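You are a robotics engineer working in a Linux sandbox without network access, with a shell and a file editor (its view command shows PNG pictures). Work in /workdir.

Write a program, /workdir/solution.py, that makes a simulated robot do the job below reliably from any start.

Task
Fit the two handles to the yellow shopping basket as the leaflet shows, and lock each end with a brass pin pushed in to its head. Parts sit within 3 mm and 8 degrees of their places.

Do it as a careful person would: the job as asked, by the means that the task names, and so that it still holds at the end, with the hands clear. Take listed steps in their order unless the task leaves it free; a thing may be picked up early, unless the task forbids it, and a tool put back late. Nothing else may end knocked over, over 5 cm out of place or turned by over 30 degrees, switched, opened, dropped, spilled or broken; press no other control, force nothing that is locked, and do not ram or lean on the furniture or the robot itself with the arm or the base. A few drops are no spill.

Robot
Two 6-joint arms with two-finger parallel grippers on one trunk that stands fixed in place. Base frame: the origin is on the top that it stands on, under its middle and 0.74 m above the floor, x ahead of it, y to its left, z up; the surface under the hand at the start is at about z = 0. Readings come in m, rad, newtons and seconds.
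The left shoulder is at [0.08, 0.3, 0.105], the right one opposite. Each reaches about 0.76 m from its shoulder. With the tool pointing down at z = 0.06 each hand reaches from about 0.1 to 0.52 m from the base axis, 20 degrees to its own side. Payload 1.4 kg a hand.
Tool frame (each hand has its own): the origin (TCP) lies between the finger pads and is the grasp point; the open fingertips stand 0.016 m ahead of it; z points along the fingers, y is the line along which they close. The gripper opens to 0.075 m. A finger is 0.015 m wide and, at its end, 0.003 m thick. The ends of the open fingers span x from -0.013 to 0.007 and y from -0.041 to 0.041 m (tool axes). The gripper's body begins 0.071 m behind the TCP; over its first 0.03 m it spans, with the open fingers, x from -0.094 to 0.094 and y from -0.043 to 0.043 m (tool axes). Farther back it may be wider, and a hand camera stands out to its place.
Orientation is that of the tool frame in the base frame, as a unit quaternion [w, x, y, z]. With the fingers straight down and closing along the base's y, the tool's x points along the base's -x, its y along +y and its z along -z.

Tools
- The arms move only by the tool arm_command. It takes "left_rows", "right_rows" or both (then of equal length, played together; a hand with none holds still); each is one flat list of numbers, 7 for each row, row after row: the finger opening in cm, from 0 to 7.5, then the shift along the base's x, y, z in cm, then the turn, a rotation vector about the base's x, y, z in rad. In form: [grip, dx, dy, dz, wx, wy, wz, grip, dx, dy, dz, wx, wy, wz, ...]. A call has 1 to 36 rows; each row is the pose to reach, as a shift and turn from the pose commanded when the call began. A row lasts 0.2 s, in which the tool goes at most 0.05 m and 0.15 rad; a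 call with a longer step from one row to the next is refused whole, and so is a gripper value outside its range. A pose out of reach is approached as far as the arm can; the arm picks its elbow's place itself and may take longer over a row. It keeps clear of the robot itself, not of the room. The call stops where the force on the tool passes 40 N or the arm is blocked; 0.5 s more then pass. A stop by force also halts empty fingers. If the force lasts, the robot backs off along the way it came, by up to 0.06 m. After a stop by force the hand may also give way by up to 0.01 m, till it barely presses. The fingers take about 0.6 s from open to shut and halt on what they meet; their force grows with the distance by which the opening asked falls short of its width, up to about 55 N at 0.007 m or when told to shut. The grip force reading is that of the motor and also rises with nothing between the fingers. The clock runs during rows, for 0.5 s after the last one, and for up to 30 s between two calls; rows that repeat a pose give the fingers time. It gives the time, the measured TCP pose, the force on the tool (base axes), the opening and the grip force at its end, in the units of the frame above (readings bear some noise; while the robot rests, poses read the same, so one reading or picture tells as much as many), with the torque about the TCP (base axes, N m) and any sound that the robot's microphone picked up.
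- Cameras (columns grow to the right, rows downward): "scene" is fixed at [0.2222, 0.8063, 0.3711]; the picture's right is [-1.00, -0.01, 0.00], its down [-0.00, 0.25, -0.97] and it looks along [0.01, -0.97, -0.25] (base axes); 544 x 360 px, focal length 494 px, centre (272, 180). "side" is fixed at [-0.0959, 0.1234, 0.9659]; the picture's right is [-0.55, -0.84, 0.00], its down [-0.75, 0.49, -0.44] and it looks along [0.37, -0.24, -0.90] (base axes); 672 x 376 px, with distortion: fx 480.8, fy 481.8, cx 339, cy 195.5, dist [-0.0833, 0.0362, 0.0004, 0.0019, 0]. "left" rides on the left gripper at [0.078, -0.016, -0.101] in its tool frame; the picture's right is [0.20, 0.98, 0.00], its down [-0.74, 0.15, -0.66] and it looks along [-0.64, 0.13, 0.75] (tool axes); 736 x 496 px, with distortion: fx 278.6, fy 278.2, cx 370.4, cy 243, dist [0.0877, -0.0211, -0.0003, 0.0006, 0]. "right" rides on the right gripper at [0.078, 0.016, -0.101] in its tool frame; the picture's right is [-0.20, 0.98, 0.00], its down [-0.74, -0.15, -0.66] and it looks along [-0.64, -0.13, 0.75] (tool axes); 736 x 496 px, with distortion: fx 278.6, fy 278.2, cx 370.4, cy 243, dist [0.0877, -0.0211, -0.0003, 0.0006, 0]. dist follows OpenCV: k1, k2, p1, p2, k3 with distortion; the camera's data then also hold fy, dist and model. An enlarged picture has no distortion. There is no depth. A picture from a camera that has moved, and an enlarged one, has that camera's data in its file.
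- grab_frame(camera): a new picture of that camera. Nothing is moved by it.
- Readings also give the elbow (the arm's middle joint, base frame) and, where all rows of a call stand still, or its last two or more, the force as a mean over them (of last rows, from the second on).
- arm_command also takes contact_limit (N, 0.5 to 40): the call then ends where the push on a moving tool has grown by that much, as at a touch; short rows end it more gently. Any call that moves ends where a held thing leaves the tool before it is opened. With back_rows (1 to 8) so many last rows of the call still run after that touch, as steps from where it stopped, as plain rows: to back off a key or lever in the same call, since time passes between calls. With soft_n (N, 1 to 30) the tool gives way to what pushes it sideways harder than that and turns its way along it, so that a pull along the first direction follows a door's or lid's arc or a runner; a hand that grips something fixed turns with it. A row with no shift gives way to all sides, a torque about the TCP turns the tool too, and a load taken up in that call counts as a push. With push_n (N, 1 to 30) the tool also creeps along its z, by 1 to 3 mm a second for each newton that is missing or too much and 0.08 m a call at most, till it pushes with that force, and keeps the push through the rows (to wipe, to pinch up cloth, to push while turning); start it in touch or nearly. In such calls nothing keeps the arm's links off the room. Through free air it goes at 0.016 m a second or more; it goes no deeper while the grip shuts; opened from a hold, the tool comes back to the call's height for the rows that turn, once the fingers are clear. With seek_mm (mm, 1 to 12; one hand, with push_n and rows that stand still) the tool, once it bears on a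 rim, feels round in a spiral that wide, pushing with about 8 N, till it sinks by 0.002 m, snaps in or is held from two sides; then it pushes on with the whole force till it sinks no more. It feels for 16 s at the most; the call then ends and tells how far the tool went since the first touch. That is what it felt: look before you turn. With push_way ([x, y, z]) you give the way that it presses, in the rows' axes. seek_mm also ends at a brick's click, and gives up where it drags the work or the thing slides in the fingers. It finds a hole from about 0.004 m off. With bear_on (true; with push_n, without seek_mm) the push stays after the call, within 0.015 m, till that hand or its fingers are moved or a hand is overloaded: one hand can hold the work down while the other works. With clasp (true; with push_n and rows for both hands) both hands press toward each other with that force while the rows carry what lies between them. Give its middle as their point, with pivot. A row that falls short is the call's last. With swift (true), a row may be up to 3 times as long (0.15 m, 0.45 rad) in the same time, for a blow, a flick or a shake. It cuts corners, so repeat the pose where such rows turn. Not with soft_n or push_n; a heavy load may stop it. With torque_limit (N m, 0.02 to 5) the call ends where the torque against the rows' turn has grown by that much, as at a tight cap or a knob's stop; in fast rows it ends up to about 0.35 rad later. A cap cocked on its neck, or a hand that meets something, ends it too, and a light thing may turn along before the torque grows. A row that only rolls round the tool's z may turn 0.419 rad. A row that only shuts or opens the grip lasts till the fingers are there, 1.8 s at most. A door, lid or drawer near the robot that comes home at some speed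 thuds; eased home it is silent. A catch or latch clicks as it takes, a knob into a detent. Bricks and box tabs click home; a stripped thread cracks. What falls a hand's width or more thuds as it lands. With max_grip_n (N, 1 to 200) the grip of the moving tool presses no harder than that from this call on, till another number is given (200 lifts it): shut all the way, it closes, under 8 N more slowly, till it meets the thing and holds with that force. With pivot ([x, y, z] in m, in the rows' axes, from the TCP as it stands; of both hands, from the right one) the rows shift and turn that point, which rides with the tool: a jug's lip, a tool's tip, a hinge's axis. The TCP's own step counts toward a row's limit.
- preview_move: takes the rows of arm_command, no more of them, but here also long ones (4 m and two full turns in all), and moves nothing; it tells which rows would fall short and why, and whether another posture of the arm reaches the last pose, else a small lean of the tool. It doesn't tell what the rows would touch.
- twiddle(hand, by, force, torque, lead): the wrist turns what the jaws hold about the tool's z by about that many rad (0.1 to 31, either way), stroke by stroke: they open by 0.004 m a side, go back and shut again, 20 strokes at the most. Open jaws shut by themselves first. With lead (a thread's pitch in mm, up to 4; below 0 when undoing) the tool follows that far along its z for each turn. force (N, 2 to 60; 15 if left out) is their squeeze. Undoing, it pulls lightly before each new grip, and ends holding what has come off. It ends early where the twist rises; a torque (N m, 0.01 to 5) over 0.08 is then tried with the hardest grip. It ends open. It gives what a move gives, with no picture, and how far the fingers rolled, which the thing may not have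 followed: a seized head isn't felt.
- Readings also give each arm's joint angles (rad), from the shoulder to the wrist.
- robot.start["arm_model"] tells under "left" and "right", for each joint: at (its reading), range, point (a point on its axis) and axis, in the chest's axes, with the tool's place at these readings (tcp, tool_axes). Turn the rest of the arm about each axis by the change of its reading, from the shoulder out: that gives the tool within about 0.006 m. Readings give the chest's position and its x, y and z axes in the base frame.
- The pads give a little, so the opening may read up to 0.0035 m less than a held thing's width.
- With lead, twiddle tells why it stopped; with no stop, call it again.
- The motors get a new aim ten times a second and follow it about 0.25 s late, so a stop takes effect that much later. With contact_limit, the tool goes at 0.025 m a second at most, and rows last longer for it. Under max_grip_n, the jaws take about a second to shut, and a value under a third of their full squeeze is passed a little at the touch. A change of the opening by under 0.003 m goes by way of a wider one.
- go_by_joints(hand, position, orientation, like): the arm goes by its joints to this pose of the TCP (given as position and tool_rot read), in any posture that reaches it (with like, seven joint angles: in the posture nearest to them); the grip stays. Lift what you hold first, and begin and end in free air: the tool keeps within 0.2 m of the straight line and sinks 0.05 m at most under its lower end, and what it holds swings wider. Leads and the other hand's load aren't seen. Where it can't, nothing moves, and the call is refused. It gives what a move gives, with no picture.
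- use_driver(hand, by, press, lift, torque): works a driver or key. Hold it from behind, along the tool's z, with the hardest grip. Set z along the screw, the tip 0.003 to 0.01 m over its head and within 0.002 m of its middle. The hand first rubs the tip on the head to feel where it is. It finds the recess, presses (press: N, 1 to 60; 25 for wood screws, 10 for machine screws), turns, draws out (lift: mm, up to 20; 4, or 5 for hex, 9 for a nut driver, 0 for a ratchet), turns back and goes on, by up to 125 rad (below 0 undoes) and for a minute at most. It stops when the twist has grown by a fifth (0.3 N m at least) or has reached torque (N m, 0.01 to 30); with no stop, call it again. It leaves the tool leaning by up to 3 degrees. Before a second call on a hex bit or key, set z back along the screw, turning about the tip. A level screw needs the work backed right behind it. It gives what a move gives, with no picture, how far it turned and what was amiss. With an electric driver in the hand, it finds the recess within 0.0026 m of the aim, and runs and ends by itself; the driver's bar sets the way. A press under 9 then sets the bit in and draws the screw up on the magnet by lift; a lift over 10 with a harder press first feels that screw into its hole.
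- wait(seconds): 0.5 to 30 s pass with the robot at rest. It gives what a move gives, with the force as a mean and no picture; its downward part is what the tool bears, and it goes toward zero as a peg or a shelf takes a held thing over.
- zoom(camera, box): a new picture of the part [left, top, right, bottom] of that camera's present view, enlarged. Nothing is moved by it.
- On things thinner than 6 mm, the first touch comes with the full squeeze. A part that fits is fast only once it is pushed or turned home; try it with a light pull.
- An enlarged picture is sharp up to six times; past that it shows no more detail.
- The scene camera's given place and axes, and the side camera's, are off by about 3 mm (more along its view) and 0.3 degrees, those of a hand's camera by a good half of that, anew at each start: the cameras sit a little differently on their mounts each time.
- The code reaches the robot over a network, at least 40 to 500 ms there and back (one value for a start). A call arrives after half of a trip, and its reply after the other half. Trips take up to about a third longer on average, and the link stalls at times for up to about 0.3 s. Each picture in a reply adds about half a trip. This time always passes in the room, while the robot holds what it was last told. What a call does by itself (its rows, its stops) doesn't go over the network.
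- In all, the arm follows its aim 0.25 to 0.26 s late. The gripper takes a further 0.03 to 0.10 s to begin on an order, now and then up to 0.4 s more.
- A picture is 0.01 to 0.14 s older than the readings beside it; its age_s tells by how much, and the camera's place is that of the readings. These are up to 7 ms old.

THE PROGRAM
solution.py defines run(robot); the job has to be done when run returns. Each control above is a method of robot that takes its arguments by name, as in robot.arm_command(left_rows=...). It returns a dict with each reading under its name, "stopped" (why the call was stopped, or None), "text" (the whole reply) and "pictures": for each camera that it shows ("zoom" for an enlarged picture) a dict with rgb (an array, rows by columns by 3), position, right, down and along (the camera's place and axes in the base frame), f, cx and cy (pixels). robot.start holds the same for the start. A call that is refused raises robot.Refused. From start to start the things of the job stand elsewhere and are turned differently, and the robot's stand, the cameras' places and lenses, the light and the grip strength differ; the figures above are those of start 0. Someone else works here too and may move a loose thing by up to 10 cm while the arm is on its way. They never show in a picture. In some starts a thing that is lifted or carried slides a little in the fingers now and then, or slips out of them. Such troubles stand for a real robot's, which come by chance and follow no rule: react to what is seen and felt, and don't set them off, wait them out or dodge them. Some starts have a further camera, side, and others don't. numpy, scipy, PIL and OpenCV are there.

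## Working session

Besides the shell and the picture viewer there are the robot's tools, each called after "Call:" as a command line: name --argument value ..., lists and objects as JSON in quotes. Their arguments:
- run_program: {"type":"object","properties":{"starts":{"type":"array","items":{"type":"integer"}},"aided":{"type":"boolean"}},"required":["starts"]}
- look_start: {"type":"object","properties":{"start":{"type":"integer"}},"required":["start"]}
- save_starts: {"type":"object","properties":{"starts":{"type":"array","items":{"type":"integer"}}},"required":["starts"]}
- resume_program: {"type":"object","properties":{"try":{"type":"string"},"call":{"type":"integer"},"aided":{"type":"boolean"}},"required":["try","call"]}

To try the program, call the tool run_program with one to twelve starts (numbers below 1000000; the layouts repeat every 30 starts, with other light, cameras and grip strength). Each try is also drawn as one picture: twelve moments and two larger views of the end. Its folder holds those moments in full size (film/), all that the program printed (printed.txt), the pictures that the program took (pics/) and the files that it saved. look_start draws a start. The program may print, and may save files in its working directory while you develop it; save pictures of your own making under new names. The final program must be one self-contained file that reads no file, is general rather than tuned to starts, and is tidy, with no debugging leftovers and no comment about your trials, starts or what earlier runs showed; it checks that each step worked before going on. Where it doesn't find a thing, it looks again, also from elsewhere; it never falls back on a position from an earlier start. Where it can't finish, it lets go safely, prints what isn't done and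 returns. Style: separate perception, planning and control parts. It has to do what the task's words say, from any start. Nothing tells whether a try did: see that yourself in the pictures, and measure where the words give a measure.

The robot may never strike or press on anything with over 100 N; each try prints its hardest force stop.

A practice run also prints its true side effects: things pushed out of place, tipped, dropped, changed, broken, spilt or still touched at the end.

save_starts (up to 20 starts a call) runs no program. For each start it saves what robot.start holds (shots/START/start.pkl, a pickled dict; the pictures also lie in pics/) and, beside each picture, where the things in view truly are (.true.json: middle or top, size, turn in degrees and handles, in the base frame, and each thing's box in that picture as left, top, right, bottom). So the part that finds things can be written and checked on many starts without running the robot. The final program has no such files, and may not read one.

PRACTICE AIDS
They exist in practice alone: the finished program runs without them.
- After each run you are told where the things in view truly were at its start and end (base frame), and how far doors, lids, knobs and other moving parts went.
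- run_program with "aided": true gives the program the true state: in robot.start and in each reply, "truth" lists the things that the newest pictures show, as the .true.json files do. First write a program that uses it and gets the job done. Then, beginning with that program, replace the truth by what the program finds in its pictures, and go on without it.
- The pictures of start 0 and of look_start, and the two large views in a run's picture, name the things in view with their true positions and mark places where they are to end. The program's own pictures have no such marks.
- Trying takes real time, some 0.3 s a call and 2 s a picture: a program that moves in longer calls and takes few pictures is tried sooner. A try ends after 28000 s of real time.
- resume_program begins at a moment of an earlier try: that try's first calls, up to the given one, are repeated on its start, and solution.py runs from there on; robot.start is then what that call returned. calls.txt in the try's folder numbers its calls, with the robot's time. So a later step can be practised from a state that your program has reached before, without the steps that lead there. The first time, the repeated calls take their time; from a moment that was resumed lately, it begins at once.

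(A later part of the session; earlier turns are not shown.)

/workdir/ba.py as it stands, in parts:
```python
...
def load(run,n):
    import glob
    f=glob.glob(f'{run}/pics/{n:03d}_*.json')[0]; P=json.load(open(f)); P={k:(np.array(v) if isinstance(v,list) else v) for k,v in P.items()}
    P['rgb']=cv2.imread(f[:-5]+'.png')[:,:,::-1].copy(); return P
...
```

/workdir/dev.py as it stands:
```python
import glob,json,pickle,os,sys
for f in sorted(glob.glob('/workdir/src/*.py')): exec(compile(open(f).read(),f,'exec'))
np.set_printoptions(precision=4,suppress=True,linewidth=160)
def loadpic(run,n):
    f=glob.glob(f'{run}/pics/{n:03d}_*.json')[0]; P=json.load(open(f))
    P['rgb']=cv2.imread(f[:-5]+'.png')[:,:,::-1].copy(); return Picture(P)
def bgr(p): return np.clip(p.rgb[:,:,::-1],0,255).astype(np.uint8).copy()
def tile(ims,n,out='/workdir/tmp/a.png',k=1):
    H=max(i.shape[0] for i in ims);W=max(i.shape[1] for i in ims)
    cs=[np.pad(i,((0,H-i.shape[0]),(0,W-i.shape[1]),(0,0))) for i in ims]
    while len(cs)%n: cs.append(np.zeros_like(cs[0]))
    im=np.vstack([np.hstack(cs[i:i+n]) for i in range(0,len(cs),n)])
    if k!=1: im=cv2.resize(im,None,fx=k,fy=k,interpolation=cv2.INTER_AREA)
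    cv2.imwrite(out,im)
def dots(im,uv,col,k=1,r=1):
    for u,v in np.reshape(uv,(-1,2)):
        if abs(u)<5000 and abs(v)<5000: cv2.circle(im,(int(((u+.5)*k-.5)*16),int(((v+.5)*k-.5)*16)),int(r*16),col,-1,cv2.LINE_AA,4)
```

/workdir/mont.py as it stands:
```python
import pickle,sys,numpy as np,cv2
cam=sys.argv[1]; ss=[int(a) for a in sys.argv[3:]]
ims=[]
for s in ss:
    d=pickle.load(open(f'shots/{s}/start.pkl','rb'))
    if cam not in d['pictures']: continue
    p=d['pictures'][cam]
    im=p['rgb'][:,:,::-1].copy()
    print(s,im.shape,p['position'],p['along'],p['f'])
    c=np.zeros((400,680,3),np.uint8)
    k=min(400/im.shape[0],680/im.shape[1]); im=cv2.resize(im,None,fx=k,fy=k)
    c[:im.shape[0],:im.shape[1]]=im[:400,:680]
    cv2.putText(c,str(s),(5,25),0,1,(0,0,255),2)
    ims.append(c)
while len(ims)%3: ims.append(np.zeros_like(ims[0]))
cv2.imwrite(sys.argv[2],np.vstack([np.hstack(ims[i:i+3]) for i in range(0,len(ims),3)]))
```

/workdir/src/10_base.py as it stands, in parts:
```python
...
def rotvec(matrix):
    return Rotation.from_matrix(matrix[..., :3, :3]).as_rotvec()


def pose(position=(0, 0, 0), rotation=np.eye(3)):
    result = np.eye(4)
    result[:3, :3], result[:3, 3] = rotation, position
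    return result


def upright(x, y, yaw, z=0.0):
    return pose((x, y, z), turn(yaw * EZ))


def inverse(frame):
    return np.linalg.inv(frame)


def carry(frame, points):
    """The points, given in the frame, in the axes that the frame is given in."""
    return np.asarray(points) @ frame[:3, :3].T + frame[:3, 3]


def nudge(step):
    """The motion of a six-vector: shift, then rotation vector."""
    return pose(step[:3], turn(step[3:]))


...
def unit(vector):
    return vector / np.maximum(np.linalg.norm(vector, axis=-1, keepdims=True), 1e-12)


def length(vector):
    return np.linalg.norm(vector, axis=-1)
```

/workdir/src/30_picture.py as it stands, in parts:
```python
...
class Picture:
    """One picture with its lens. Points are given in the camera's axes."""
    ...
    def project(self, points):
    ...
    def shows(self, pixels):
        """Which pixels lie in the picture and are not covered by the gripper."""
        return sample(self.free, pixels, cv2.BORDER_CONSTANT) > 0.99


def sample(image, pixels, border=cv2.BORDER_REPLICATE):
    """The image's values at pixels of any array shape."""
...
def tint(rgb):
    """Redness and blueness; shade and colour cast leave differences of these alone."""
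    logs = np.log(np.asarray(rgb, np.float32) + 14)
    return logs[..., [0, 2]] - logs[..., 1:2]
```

View /workdir/tmp/a.png

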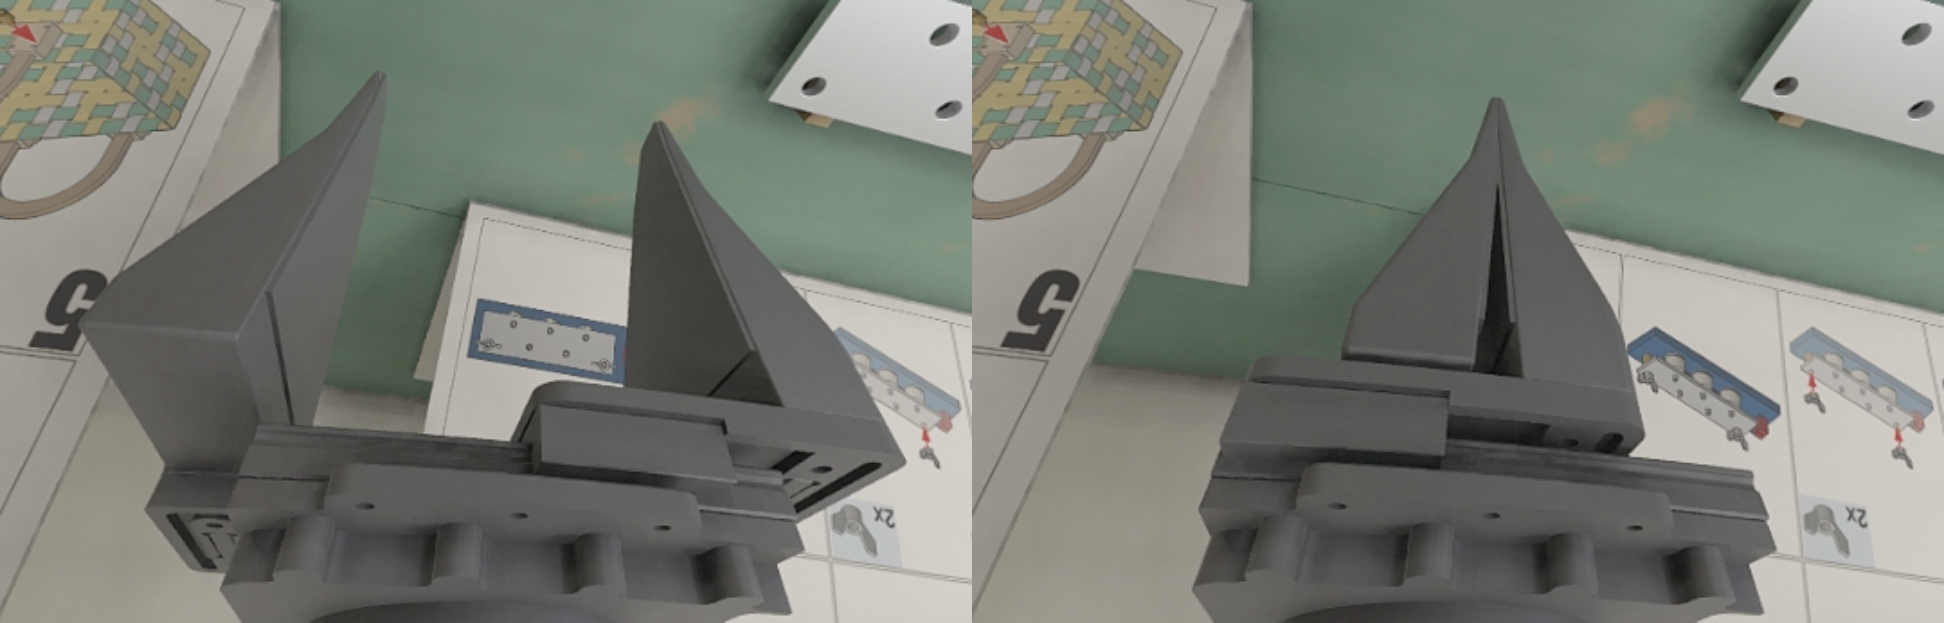

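```bash
cd /workdir; cat > src/20_models.py <<'E'

# =============================================================================
# The parts and the gripper
# =============================================================================

YELLOW, WHITE, GREEN, TABLE = range(4)
COLOURS = np.array([(190, 158, 14), (170, 170, 168), (18, 120, 62), (95, 128, 95)], float)

# Basket: origin under its middle, x along the long walls, sockets on the walls at +y and -y.
PITCH, STRAP = 17.5 * MM, 15 * MM
BASKET_HALF = np.array([6 * PITCH, 4 * PITCH])
BASKET_HEIGHT = 108 * MM
SOCKET_X, SOCKET_HALF_WIDTH = 50 * MM, 12.25 * MM
SOCKET_BACK, SLOT_Y, SOCKET_FACE = 72 * MM, 80.5 * MM, 89 * MM
SOCKET_FOOT, HOLE_Z, SOCKET_TOP = 66 * MM, 86.5 * MM, 104.5 * MM
WEAVE = dict(lift=0.7 * MM, rim_lift=1.2 * MM, floor=1.5 * MM, z=0.0, rim_z=0.0, wall=0.0, end=0.0)


def socket_boxes():
    """Low and high corners of the four sockets."""
    for x, side in itertools.product((-SOCKET_X, SOCKET_X), (-1, 1)):
        ys = sorted((side * SOCKET_BACK, side * SOCKET_FACE))
        yield (np.array([x - SOCKET_HALF_WIDTH, ys[0], SOCKET_FOOT]), np.array([x + SOCKET_HALF_WIDTH, ys[1], SOCKET_TOP]))


def weave_cells():
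    """Each crossing of straps: middle, normal, the upper strap's direction and colour, the lower one's colour."""
    stripes = [(YELLOW, YELLOW, WHITE, WHITE), (WHITE, WHITE, YELLOW, YELLOW)]
    rows = (YELLOW, GREEN, YELLOW, YELLOW, GREEN, GREEN)
    for i, j in itertools.product(range(12), range(8)):
        middle = np.array([(i - 5.5) * PITCH, (j - 3.5) * PITCH, WEAVE["floor"]])
        across, along = stripes[0][i % 4], stripes[1][j % 4]
        yield (middle, EZ, EY, across, along) if (i + j) % 2 else (middle, EZ, EX, along, across)
    for axis, side, outer in itertools.product((0, 1), (-1, 1), (True, False)):
        run, out, count = (EX, EY)[axis], side * (EY, EX)[axis], (12, 8)[axis]
        normal = out if outer else -out
        for i, k in itertools.product(range(count), range(6)):
            rim = k == 5
            middle = ((i - (count - 1) / 2) * PITCH * run + (BASKET_HALF[1 - axis] + WEAVE["end" if axis else "wall"]) * out
                      + ((k + 0.5) * PITCH + WEAVE["rim_z" if rim else "z"]) * EZ + WEAVE["rim_lift" if rim else "lift"] * normal)
            upright_on_top = (i % 2 == 0) == (side > 0) if rim else ((i + k) % 2 == 0) == outer
            if upright_on_top:
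                yield middle, normal, EZ, stripes[axis][i % 4], rows[k]
            else:
                yield middle, normal, run, rows[k], rows[k] if rim else stripes[axis][i % 4]


# Gripper, in tool axes: convex pieces of one finger, with y counted from its pad.
FINGER_PIECES = [MM * np.array(piece) for piece in (
    [(5.5, 0, 16), (-5, 0, 16), (5.5, 3, 16), (-5, 3, 16), (5.5, 0, -6), (-27, 0, -6), (5.5, 6, -6), (-27, 6, -6)],
    [(5.5, 0, -6), (-27, 0, -6), (5.5, 6, -6), (-27, 6, -6), (5.5, 0, -62), (5.5, 26, -62), (5.5, 25, -46),
     (-52, 0, -29), (-52, 17, -29), (-52, 0, -62), (-52, 26, -62)],
    [(-52, 0, -29), (-52, 17, -29), (-52, 0, -62), (-52, 26, -62), (-94, 0, -46), (-94, 26, -46), (-94, 0, -71),
     (-94, 26, -71)])]
PALM = MM * np.array(list(itertools.product((-94, 8), (-45, 45), (-61, -92))))
CARRIAGE = MM * np.array(list(itertools.product((-94, 8), (0, 27), (-61, -72))))


def gripper_pieces(gap):
    fingers = [(piece + gap / 2 * EY) * (1, side, 1) for piece in [*FINGER_PIECES, CARRIAGE] for side in (-1, 1)]
    return [*fingers, PALM]

E
cat >> src/30_picture.py <<'E'

def cover_gripper(picture, mount, gap, margin=2.5 * MM):
    """Marks the pixels that the hand's own gripper covers."""
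    covered = np.zeros(picture.free.shape, np.uint8)
    for piece in gripper_pieces(gap):
        blend = np.linspace(0, 1, 7)[:, None, None, None]
        points = carry(inverse(mount), (blend * piece[:, None] + (1 - blend) * piece).reshape(-1, 3))
        points = points[length(points[:, :2]) < 1.7 * points[:, 2]]
        if len(points) > 2:
            cv2.fillConvexPoly(covered, cv2.convexHull(np.round(picture.project(points)).astype(np.int32)), 1)
    picture.free = (cv2.distanceTransform(1 - covered, cv2.DIST_L2, 3) > margin * picture.focal[0] / 0.11).astype(np.float32)


# =============================================================================
# Perception: fitting a model's edges to a picture
# =============================================================================

@dataclass
class Matches:
    """Model points, each with the line in the picture on which it was found."""
    picture: Picture
    points: np.ndarray
    pixels: np.ndarray
    normals: np.ndarray
    tried: int = 0
    weight: float = 1.0

    def misses(self, frame):
        return np.sum((self.picture.project(carry(frame, self.points)) - self.pixels) * self.normals, -1)


def edge_normals(picture, frame, points, tangents, outward):
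    """Pixels of edge points, the edges' normals in the picture, and pixels per metre across them."""
    pixels, along, across = (picture.project(carry(frame, points + 1e-4 * step)) for step in (0, tangents, outward))
    normals = unit(along - pixels)[:, ::-1] * (1, -1)
    scale = np.sum((across - pixels) * normals, -1) / 1e-4
    return pixels, normals * np.sign(scale)[:, None], np.abs(scale)


def profiles(picture, pixels, normals, reach):
    """Colours along each normal, at whole pixels out to the reach, smoothed along the edge."""
    steps = np.arange(-reach, reach + 1)[None, :, None]
    line = pixels[:, None] + steps * normals[:, None]
    sideways = (normals[:, ::-1] * (1, -1))[:, None]
    return sum(sample(picture.rgb, line + shift * sideways) for shift in (-1, 0, 1)) / 3


def sides(values, width):
    """Means of the values just before and just after each place of a profile."""
    total = np.cumsum(np.concatenate([0 * values[:, :1], values], 1), 1)
    count = values.shape[1]
    before = total[:, width:count - width] - total[:, :count - 2 * width]
    after = total[:, 2 * width + 1:] - total[:, width + 1:count - width + 1]
    return before / width, after / width


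def halfway(colours, index, span=2):
    """Where between pixels the colour has gone half the way from one side to the other."""
    window = np.take_along_axis(colours, (index[:, None] + np.arange(-span, span + 1))[..., None], 1)
    change = window[:, -1] - window[:, 0]
    share = np.einsum("nkc,nc->nk", window - window[:, :1], change) / np.maximum(np.sum(change ** 2, -1), 1)[:, None]
    return index + span - (np.clip(share, 0, 1).sum(1) - 0.5)


def solve_pose(frame, matches, tolerance, guess, spread):
    """The pose that puts the model points on their lines; it leans on the guess by the six spreads."""
    for _ in range(5):
        misses = np.concatenate([m.misses(frame) for m in matches])
        slopes = np.column_stack([np.concatenate([m.misses(frame @ nudge(1e-5 * step)) for m in matches]) - misses
                                  for step in np.eye(6)]) / 1e-5
        weights = np.concatenate([np.full(len(m.points), m.weight) for m in matches])
        weights = weights / (1 + (misses / tolerance) ** 2) ** 2 / tolerance ** 2
        prior = np.diag(1 / np.square(spread)) if np.ndim(spread) == 1 else spread
        information = slopes.T @ (slopes * weights[:, None]) + prior
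        frame = frame @ nudge(-np.linalg.solve(information, slopes.T @ (weights * misses) + prior @ six(inverse(guess) @ frame)))
    return frame, information

E
cat > src/32_basket.py <<'E'

# =============================================================================
# Perception: the basket
# =============================================================================

class Weave:
    """The basket's straps as a model: coloured cells and the edges between them."""

    def __init__(self):
        self.cells, self.normals, runs, self.colours, under = map(np.array, zip(*weave_cells()))
        edges = []
        for cell, normal, run, top, below in zip(self.cells, self.normals, runs, self.colours, under):
            for side, shift in itertools.product((-1, 1), (-3.5 * MM, 3.5 * MM)):
                outward = side * np.cross(normal, run)
                beyond = cell + PITCH * outward
                on_basket = (np.abs(beyond[:2]) < BASKET_HALF + 3 * MM).all() and 0 < beyond[2] < 5 * PITCH + 15 * MM
                if top != below and on_basket and (cell[2] < 4 * PITCH or outward[2] <= 0):
                    edges.append((cell + STRAP / 2 * outward + shift * run, normal, run, outward, top, below))
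        self.points, self.edge_normals, self.tangents, self.outward, inner, outer = map(np.array, zip(*edges))
        self.steps = tint(COLOURS)[outer] - tint(COLOURS)[inner]

    @staticmethod
    def visible(points, normals, eye, sockets=True):
        """Which points of the weave an eye at that place in the basket's frame sees."""
        sight = eye - points
        facing = np.sum(sight * normals, -1) > 0.2 * length(sight)
        inner = np.sum(points[:, :2] * normals[:, :2], -1) <= 0
        at_rim = points[:, :2] + sight[..., :2] * ((BASKET_HEIGHT - points[:, 2]) / np.maximum(sight[..., 2], 1e-6))[..., None]
        seen = facing & (~inner | (np.abs(at_rim) < BASKET_HALF).all(-1))
        for low, high in socket_boxes() if sockets else ():
            ends = (np.array([low - MM, high + MM])[:, None] - points) / np.where(sight == 0, 1e-9, sight)
            enter, leave = ends.min(0).max(-1), ends.max(0).min(-1)
            seen &= (enter > leave) | (leave < 0)
        return seen

    def match(self, picture, frame, reach):
        """Looks for each strap edge within the reach (m) of where the pose puts it."""
        pixels, normals, scale = edge_normals(picture, frame, self.points, self.tangents, self.outward)
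        use = self.visible(self.points, self.edge_normals, inverse(frame)[:3, 3]) & picture.shows(pixels) & (scale * STRAP > 4)
        pixels, normals, scale, steps = pixels[use], normals[use], scale[use], self.steps[use]
        if not use.any():
            return Matches(picture, self.points[use], pixels, normals)
        limits = np.clip(reach * scale, 1.5, 40)
        far = int(np.ceil(limits.max()))
        colours = profiles(picture, pixels, normals, far + 2)
        before, after = sides(tint(colours), 2)
        change = after - before
        strength = np.einsum("nkc,nc->nk", change, steps) / np.sum(steps ** 2, -1)[:, None]
        offsets = np.abs(np.arange(-far, far + 1)) / limits[:, None]
        fits = (strength * length(steps)[:, None] > 0.9 * length(change)) & (offsets <= 1)
        score = np.where(fits, strength * (1 - 0.3 * offsets ** 2), 0)
        found = score.max(1) > 0.3
        places = pixels + normals * (halfway(colours, score.argmax(1) + 2) - far - 2)[:, None]
        found &= picture.shows(places)
        return Matches(picture, self.points[use][found], places[found], normals[found], int(use.sum()))

    def likeness(self, picture, tints, frames, sockets=False):
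        """For each pose, how well the picture's colours agree with the weave's (at most 1), and how many cells show."""
        rotations, origins = frames[:, :3, :3], frames[:, None, :3, 3]
        eyes = -origins @ rotations
        pixels = picture.project(self.cells @ rotations.transpose(0, 2, 1) + origins)
        seen = self.visible(self.cells, self.normals, eyes[0] if sockets else eyes, sockets) & picture.shows(pixels)
        weights = seen[..., None] / np.maximum(seen.sum(-1), 1)[:, None, None]
        observed, expected = sample(tints, pixels), tint(COLOURS)[self.colours][None]
        observed, expected = (values - np.sum(values * weights, 1, keepdims=True) for values in (observed, expected))
        both, first, second = (np.sum(weights * a * b, (1, 2))
                               for a, b in ((observed, expected), (observed, observed), (expected, expected)))
        return both / np.sqrt(np.maximum(first, 0.25 * second) * second + 1e-9), seen.sum(-1)


@dataclass
class BasketFit:
    frame: np.ndarray
    information: np.ndarray
    likeness: float
    edges: int

    @property
    def good(self):
        return self.likeness > 0.72 and self.edges >= 50


WEAVE_MODEL = Weave()
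LOOSE = np.array([0.03, 0.03, 0.03, 0.15, 0.15, 0.15])


def fit_basket(picture, guess, reaches=(8 * MM, 6 * MM, 4 * MM, 2.5 * MM, 1.5 * MM)):
    """The basket's pose in the camera's axes, from a guess that is within about half a strap."""
    frame = guess
    for reach in reaches:
        found = WEAVE_MODEL.match(picture, frame, reach)
        if len(found.points) < 12:
            return BasketFit(guess, np.zeros((6, 6)), 0.0, 0)
        tolerance = max(0.7, 0.4 * reach * picture.focal[0] / length(frame[:3, 3]))
        frame, information = solve_pose(frame, [found], tolerance, guess, LOOSE)
    likeness, _ = WEAVE_MODEL.likeness(picture, tint(picture.rgb), frame[None], sockets=True)
    return BasketFit(frame, information, float(likeness[0]), int(np.sum(np.abs(found.misses(frame)) < 1.0)))


def search_basket(picture, frames, tries=12):
    """The best fit that can be reached from any of many rough poses."""
    blur = 3.5 * MM * picture.focal[0] / np.median(length(frames[:, :3, 3]))
    tints = cv2.GaussianBlur(tint(picture.rgb), (0, 0), blur)
    scores = []
    for batch in np.array_split(frames, len(frames) // 400 + 1):
        likeness, cells = WEAVE_MODEL.likeness(picture, tints, batch)
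        scores.append(likeness * np.sqrt(cells))
    scores = np.concatenate(scores)
    corners = np.array([(0.1, 0, 0.05), (-0.1, 0, 0.05)]) @ frames[:, :3, :3].transpose(0, 2, 1) + frames[:, None, :3, 3]
    best = BasketFit(frames[0], np.zeros((6, 6)), 0.0, 0)
    for _ in range(tries):
        index = scores.argmax()
        fit = fit_basket(picture, frames[index])
        if fit.likeness ** 2 * fit.edges > best.likeness ** 2 * best.edges:
            best = fit
        if best.good and best.likeness > 0.88:
            break
        scores[length(corners - corners[index]).max(1) < 12 * MM] = -np.inf
    return best


def basket_candidates(picture, camera):
    """Poses in the camera's axes of a basket that stands on the table wherever the picture shows much yellow."""
    tints = tint(picture.rgb)
    yellow = ((tints[..., 1] < -1.0) & (np.abs(tints[..., 0] - 0.2) < 0.35)) * picture.free
    grid = np.array([(x, y, 0.04) for x in np.arange(0.05, 0.5, 0.007) for y in np.arange(-0.35, 0.35, 0.007)])
    ring = np.array(list(itertools.product(np.linspace(-0.07, 0.07, 9), np.linspace(-0.07, 0.07, 9), [0])))
    density = sample(cv2.blur(yellow, (7, 7)), picture.project(carry(inverse(camera), grid[:, None] + ring)),
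                     cv2.BORDER_CONSTANT).mean(1)
    places = grid[np.argsort(-density)[:330]]
    spins = np.array([upright(0, 0, yaw) for yaw in np.radians(np.arange(0, 360, 5))])
    return (inverse(camera) @ np.array([pose((x, y, 0)) for x, y, _ in places])[:, None] @ spins).reshape(-1, 4, 4)

E
cat >> dev.py <<'E'
def toolpose(d,h):
    q=d[h+'_tool_rot']; return pose(d[h+'_position'],Rotation.from_quat([*q[1:],q[0]]).as_matrix())
def shotpic(s):
    P=Picture(s['pic']); h=s['cam']
    if h in('left','right'):
        P.tool=toolpose(s['read'],h); P.mount=inverse(P.tool)@P.place; P.gap=s['read'][h+'_finger_gap']; cover_gripper(P,P.mount,P.gap)
    return P
def draw_basket(P,T,k=1):
    im=bgr(P); im[P.free==0]=im[P.free==0]//2+np.array([60,0,0],np.uint8)
    if k!=1: im=cv2.resize(im,None,fx=k,fy=k,interpolation=cv2.INTER_CUBIC)
    m=WEAVE_MODEL.match(P,T,1.5*MM); dots(im,P.project(carry(T,m.points)),(0,0,255),k,1)
    for lo,hi in socket_boxes(): dots(im,P.project(carry(T,np.array(list(itertools.product(*zip(lo,hi)))))),(255,0,255),k,1.2)
    return im
E
cat > t.py <<'E'
from dev import *
import time
D=pickle.load(open('runs/007_start4/dump.pkl','rb')); B=upright(0.29,0.06,0); ims=[]
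for s in D['shots']:
    if s['box'] is not None: continue
    P=shotpic(s); t=time.time(); f=search_basket(P,basket_candidates(P,P.place)); m=WEAVE_MODEL.match(P,f.frame,1.5*MM)
    C=B@inverse(f.frame); E=C@inverse(P.mount)
    print(s['cam'],round(time.time()-t,1),round(f.likeness,2),f.edges,m.tried,np.round(np.std(m.misses(f.frame)),2) if f.edges else 0,'tcp err',np.round(1000*(E[:3,3]-P.tool[:3,3]),1),np.round(np.degrees(rotvec(E@inverse(P.tool))),1))
    ims.append(draw_basket(P,f.frame))
tile(ims[:9],3,k=0.9)
E
python3 t.py
```

```text
left 8.2 0.95 252 371 0.15 tcp err [-3.1  1.   1.6] [-2.2 -1.1 -1.7]
left 7.6 0.95 347 481 0.26 tcp err [-0.3  1.6  4.1] [-3.  -0.9 -0.8]
left 8.2 0.97 226 269 0.16 tcp err [-1.2 -1.4 -5.6] [-1.6  1.3 -2.3]
left 8.8 0.96 249 273 0.19 tcp err [5.1 6.6 9.1] [-2.  -3.5  1.7]
right 8.9 0.92 270 457 0.35 tcp err [ 0.2 -4.8 -6.3] [-0.6  1.  -1.7]
right 7.6 0.97 202 245 0.28 tcp err [-0.7 -6.1 -1.8] [ 0.5 -0.3 -2.1]
right 5.8 0.95 272 341 0.43 tcp err [ 0.8 -2.2 -5. ] [-0.5  0.6 -1.7]
right 6.1 0.98 169 239 0.25 tcp err [-0.4 -3.  -2.6] [-0.7  0.6 -1.9]
left 6.3 0.38 20 208 0.65 tcp err [22.4 21.   4.5] [ 3.2  0.8 16.9]
right 6.0 0.0 0 102 0 tcp err [16. 25.  0.] [ 0. -0.  0.]
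```

View /workdir/tmp/a.png

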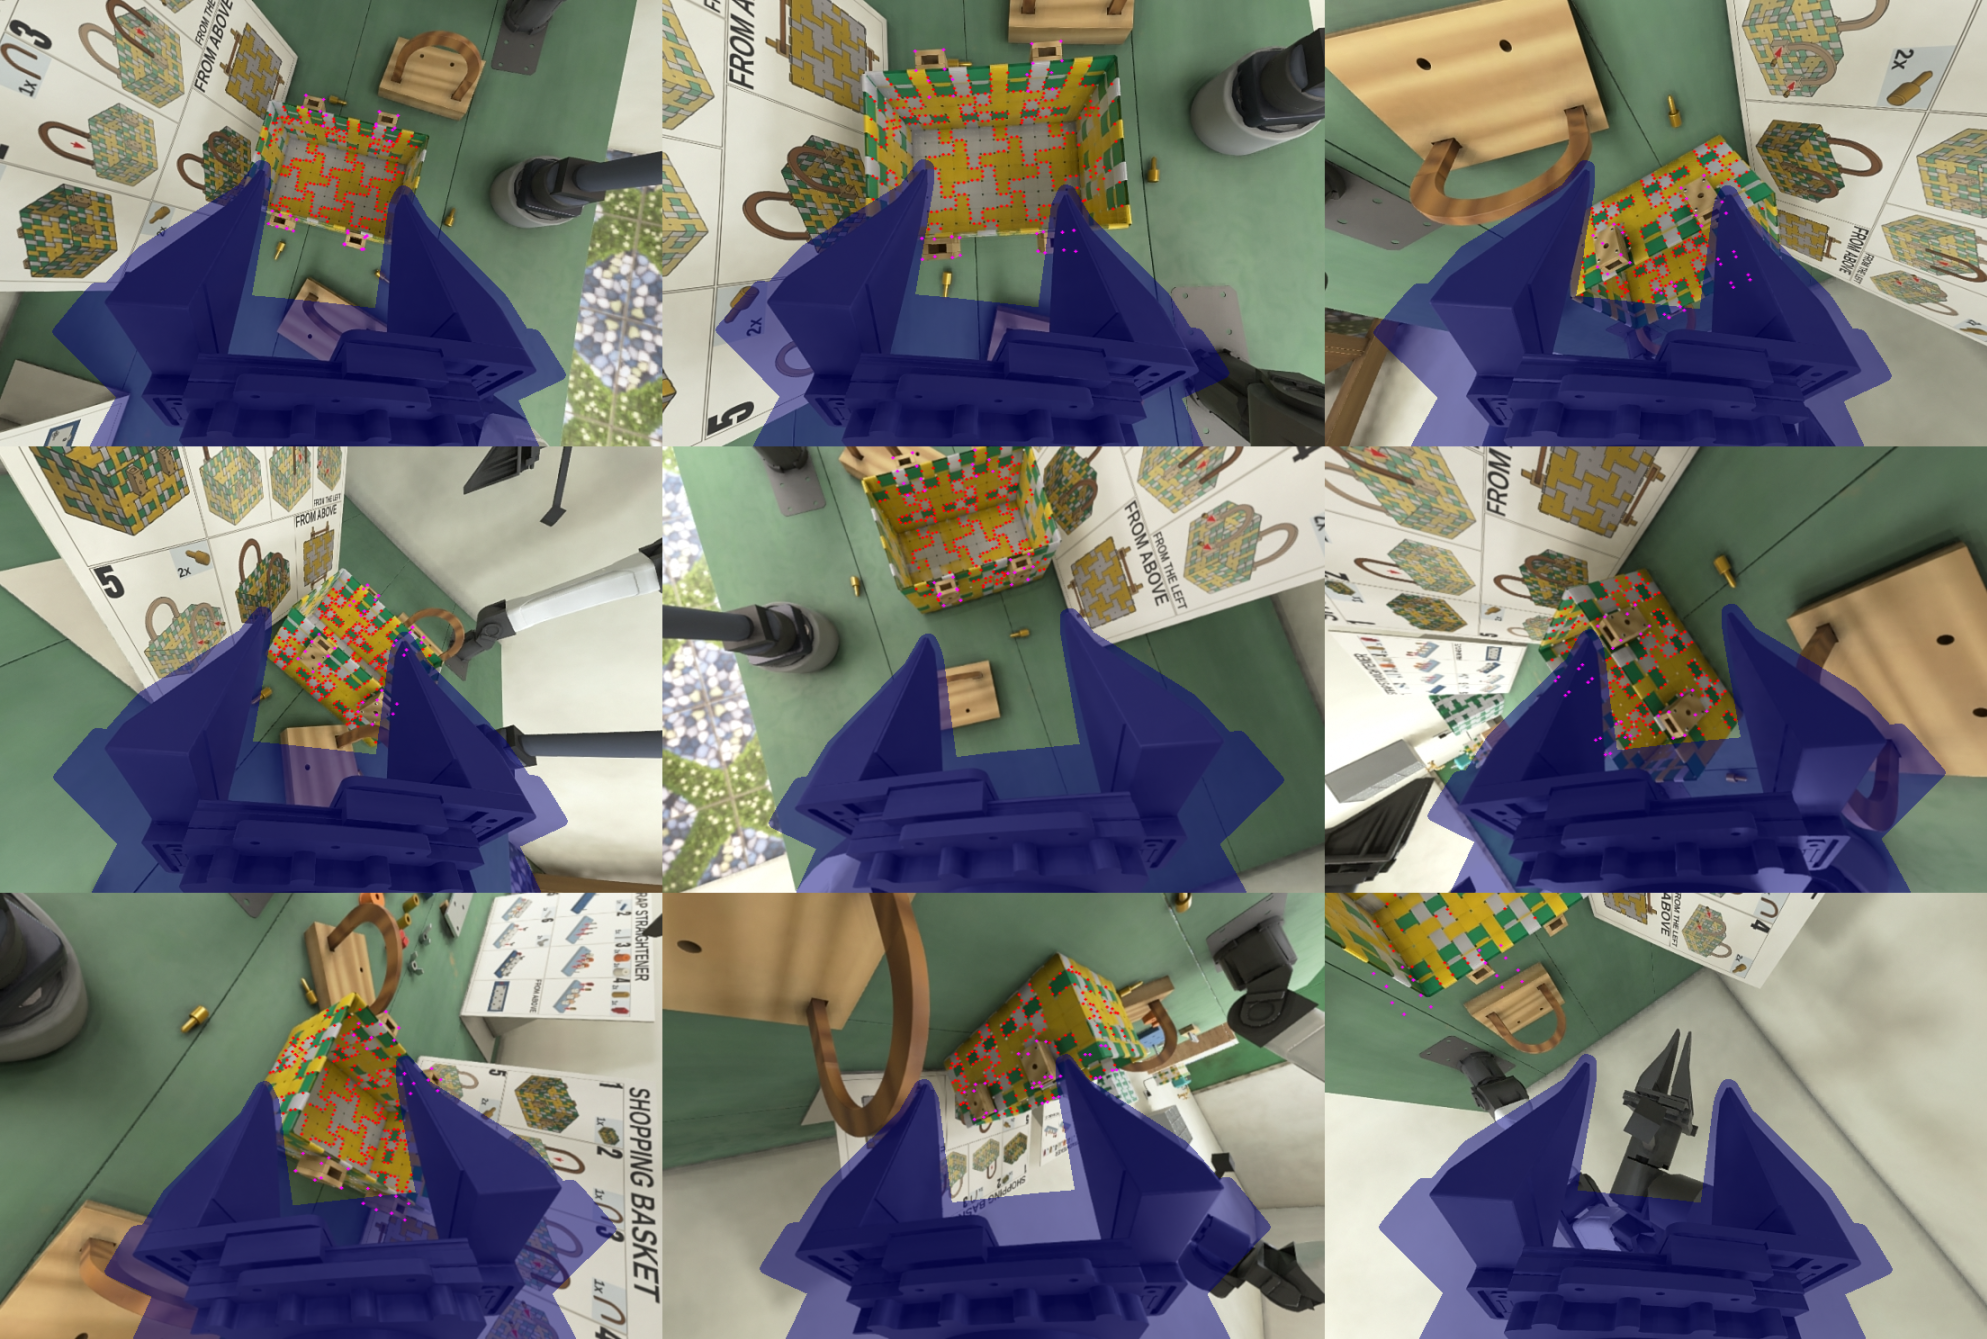

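```bash
cd /workdir; cat > t.py <<'E'
import json
for s in range(30):
    t=json.load(open(f'shots/{s}/pics/000_scene.true.json'))['things']
    print(s,[ (x['centre'],x['size'],x['yaw'],x['tilt']) for x in t if x['name']=='leaflet'],[(x['centre'][:2],x['yaw']) for x in t if x['name']=='strap guide'])
E
python3 t.py; python3 mont.py side tmp/a.png 10 12 14 15 22 24 26 28 29 >/dev/null
```

```text
0 [] [([0.265, 0.22], -90.0)]
1 [([0.607, 0.173, 0.133], [0.42, 0.193, 0.265], -91.0, 0)] [([0.265, 0.37], -90.0)]
2 [([0.574, 0.107, 0.133], [0.42, 0.193, 0.265], -91.0, 0)] [([0.265, 0.37], -90.0)]
3 [([0.566, 0.03, 0.133], [0.42, 0.193, 0.265], -104.0, 0)] [([0.265, 0.32], -90.0)]
4 [([0.517, 0.057, 0.133], [0.42, 0.193, 0.265], -91.0, 0)] [([0.265, 0.37], -90.0)]
5 [([0.586, 0.006, 0.133], [0.42, 0.193, 0.265], -88.0, 0)] [([0.265, 0.37], -90.0)]
6 [([0.573, 0.094, 0.133], [0.42, 0.193, 0.265], -97.0, 0)] [([0.265, 0.32], -90.0)]
7 [] [([0.265, 0.27], -90.0)]
8 [([0.558, 0.173, 0.133], [0.42, 0.193, 0.265], -95.0, 0)] [([0.215, 0.42], -90.0)]
9 [] [([0.265, 0.27], -90.0)]
10 [] [([0.265, 0.27], -90.0)]
11 [([0.534, -0.12, 0.133], [0.42, 0.193, 0.265], -95.0, 0)] [([0.265, 0.27], -90.0)]
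12 [([0.562, 0.02, 0.133], [0.42, 0.193, 0.265], -94.0, 0)] [([0.265, 0.27], -90.0)]
13 [] [([0.265, 0.27], -90.0)]
14 [] [([0.265, 0.32], -90.0)]
15 [] [([0.265, 0.17], -90.0)]
16 [([0.5, -0.117, 0.133], [0.42, 0.193, 0.265], -90.0, 0)] [([0.265, 0.27], -90.0)]
17 [([0.512, -0.152, 0.133], [0.42, 0.193, 0.265], -91.0, 0)] [([0.265, 0.27], -90.0)]
18 [([0.541, 0.028, 0.133], [0.42, 0.193, 0.265], -94.0, 0)] [([0.215, 0.32], -90.0)]
19 [] [([0.265, 0.32], -90.0)]
20 [([0.552, 0.138, 0.133], [0.42, 0.193, 0.265], -79.0, 0)] [([0.265, 0.37], -90.0)]
21 [([0.553, -0.114, 0.133], [0.42, 0.193, 0.265], -102.0, 0)] [([0.265, 0.32], -90.0)]
22 [] [([0.265, 0.27], -90.0)]
23 [([0.516, -0.038, 0.133], [0.42, 0.193, 0.265], -93.0, 0)] [([0.265, 0.27], -90.0)]
24 [] [([0.265, 0.22], -90.0)]
25 [([0.556, -0.139, 0.133], [0.42, 0.193, 0.265], -97.0, 0)] [([0.265, 0.27], -90.0)]
26 [] [([0.265, 0.27], -90.0)]
27 [([0.509, 0.032, 0.133], [0.42, 0.193, 0.265], -85.0, 0)] [([0.215, 0.32], -90.0)]
28 [] [([0.265, 0.17], -90.0)]
29 [([0.561, 0.09, 0.133], [0.42, 0.193, 0.265], -94.0, 0)] [([0.215, 0.42], -90.0)]
```

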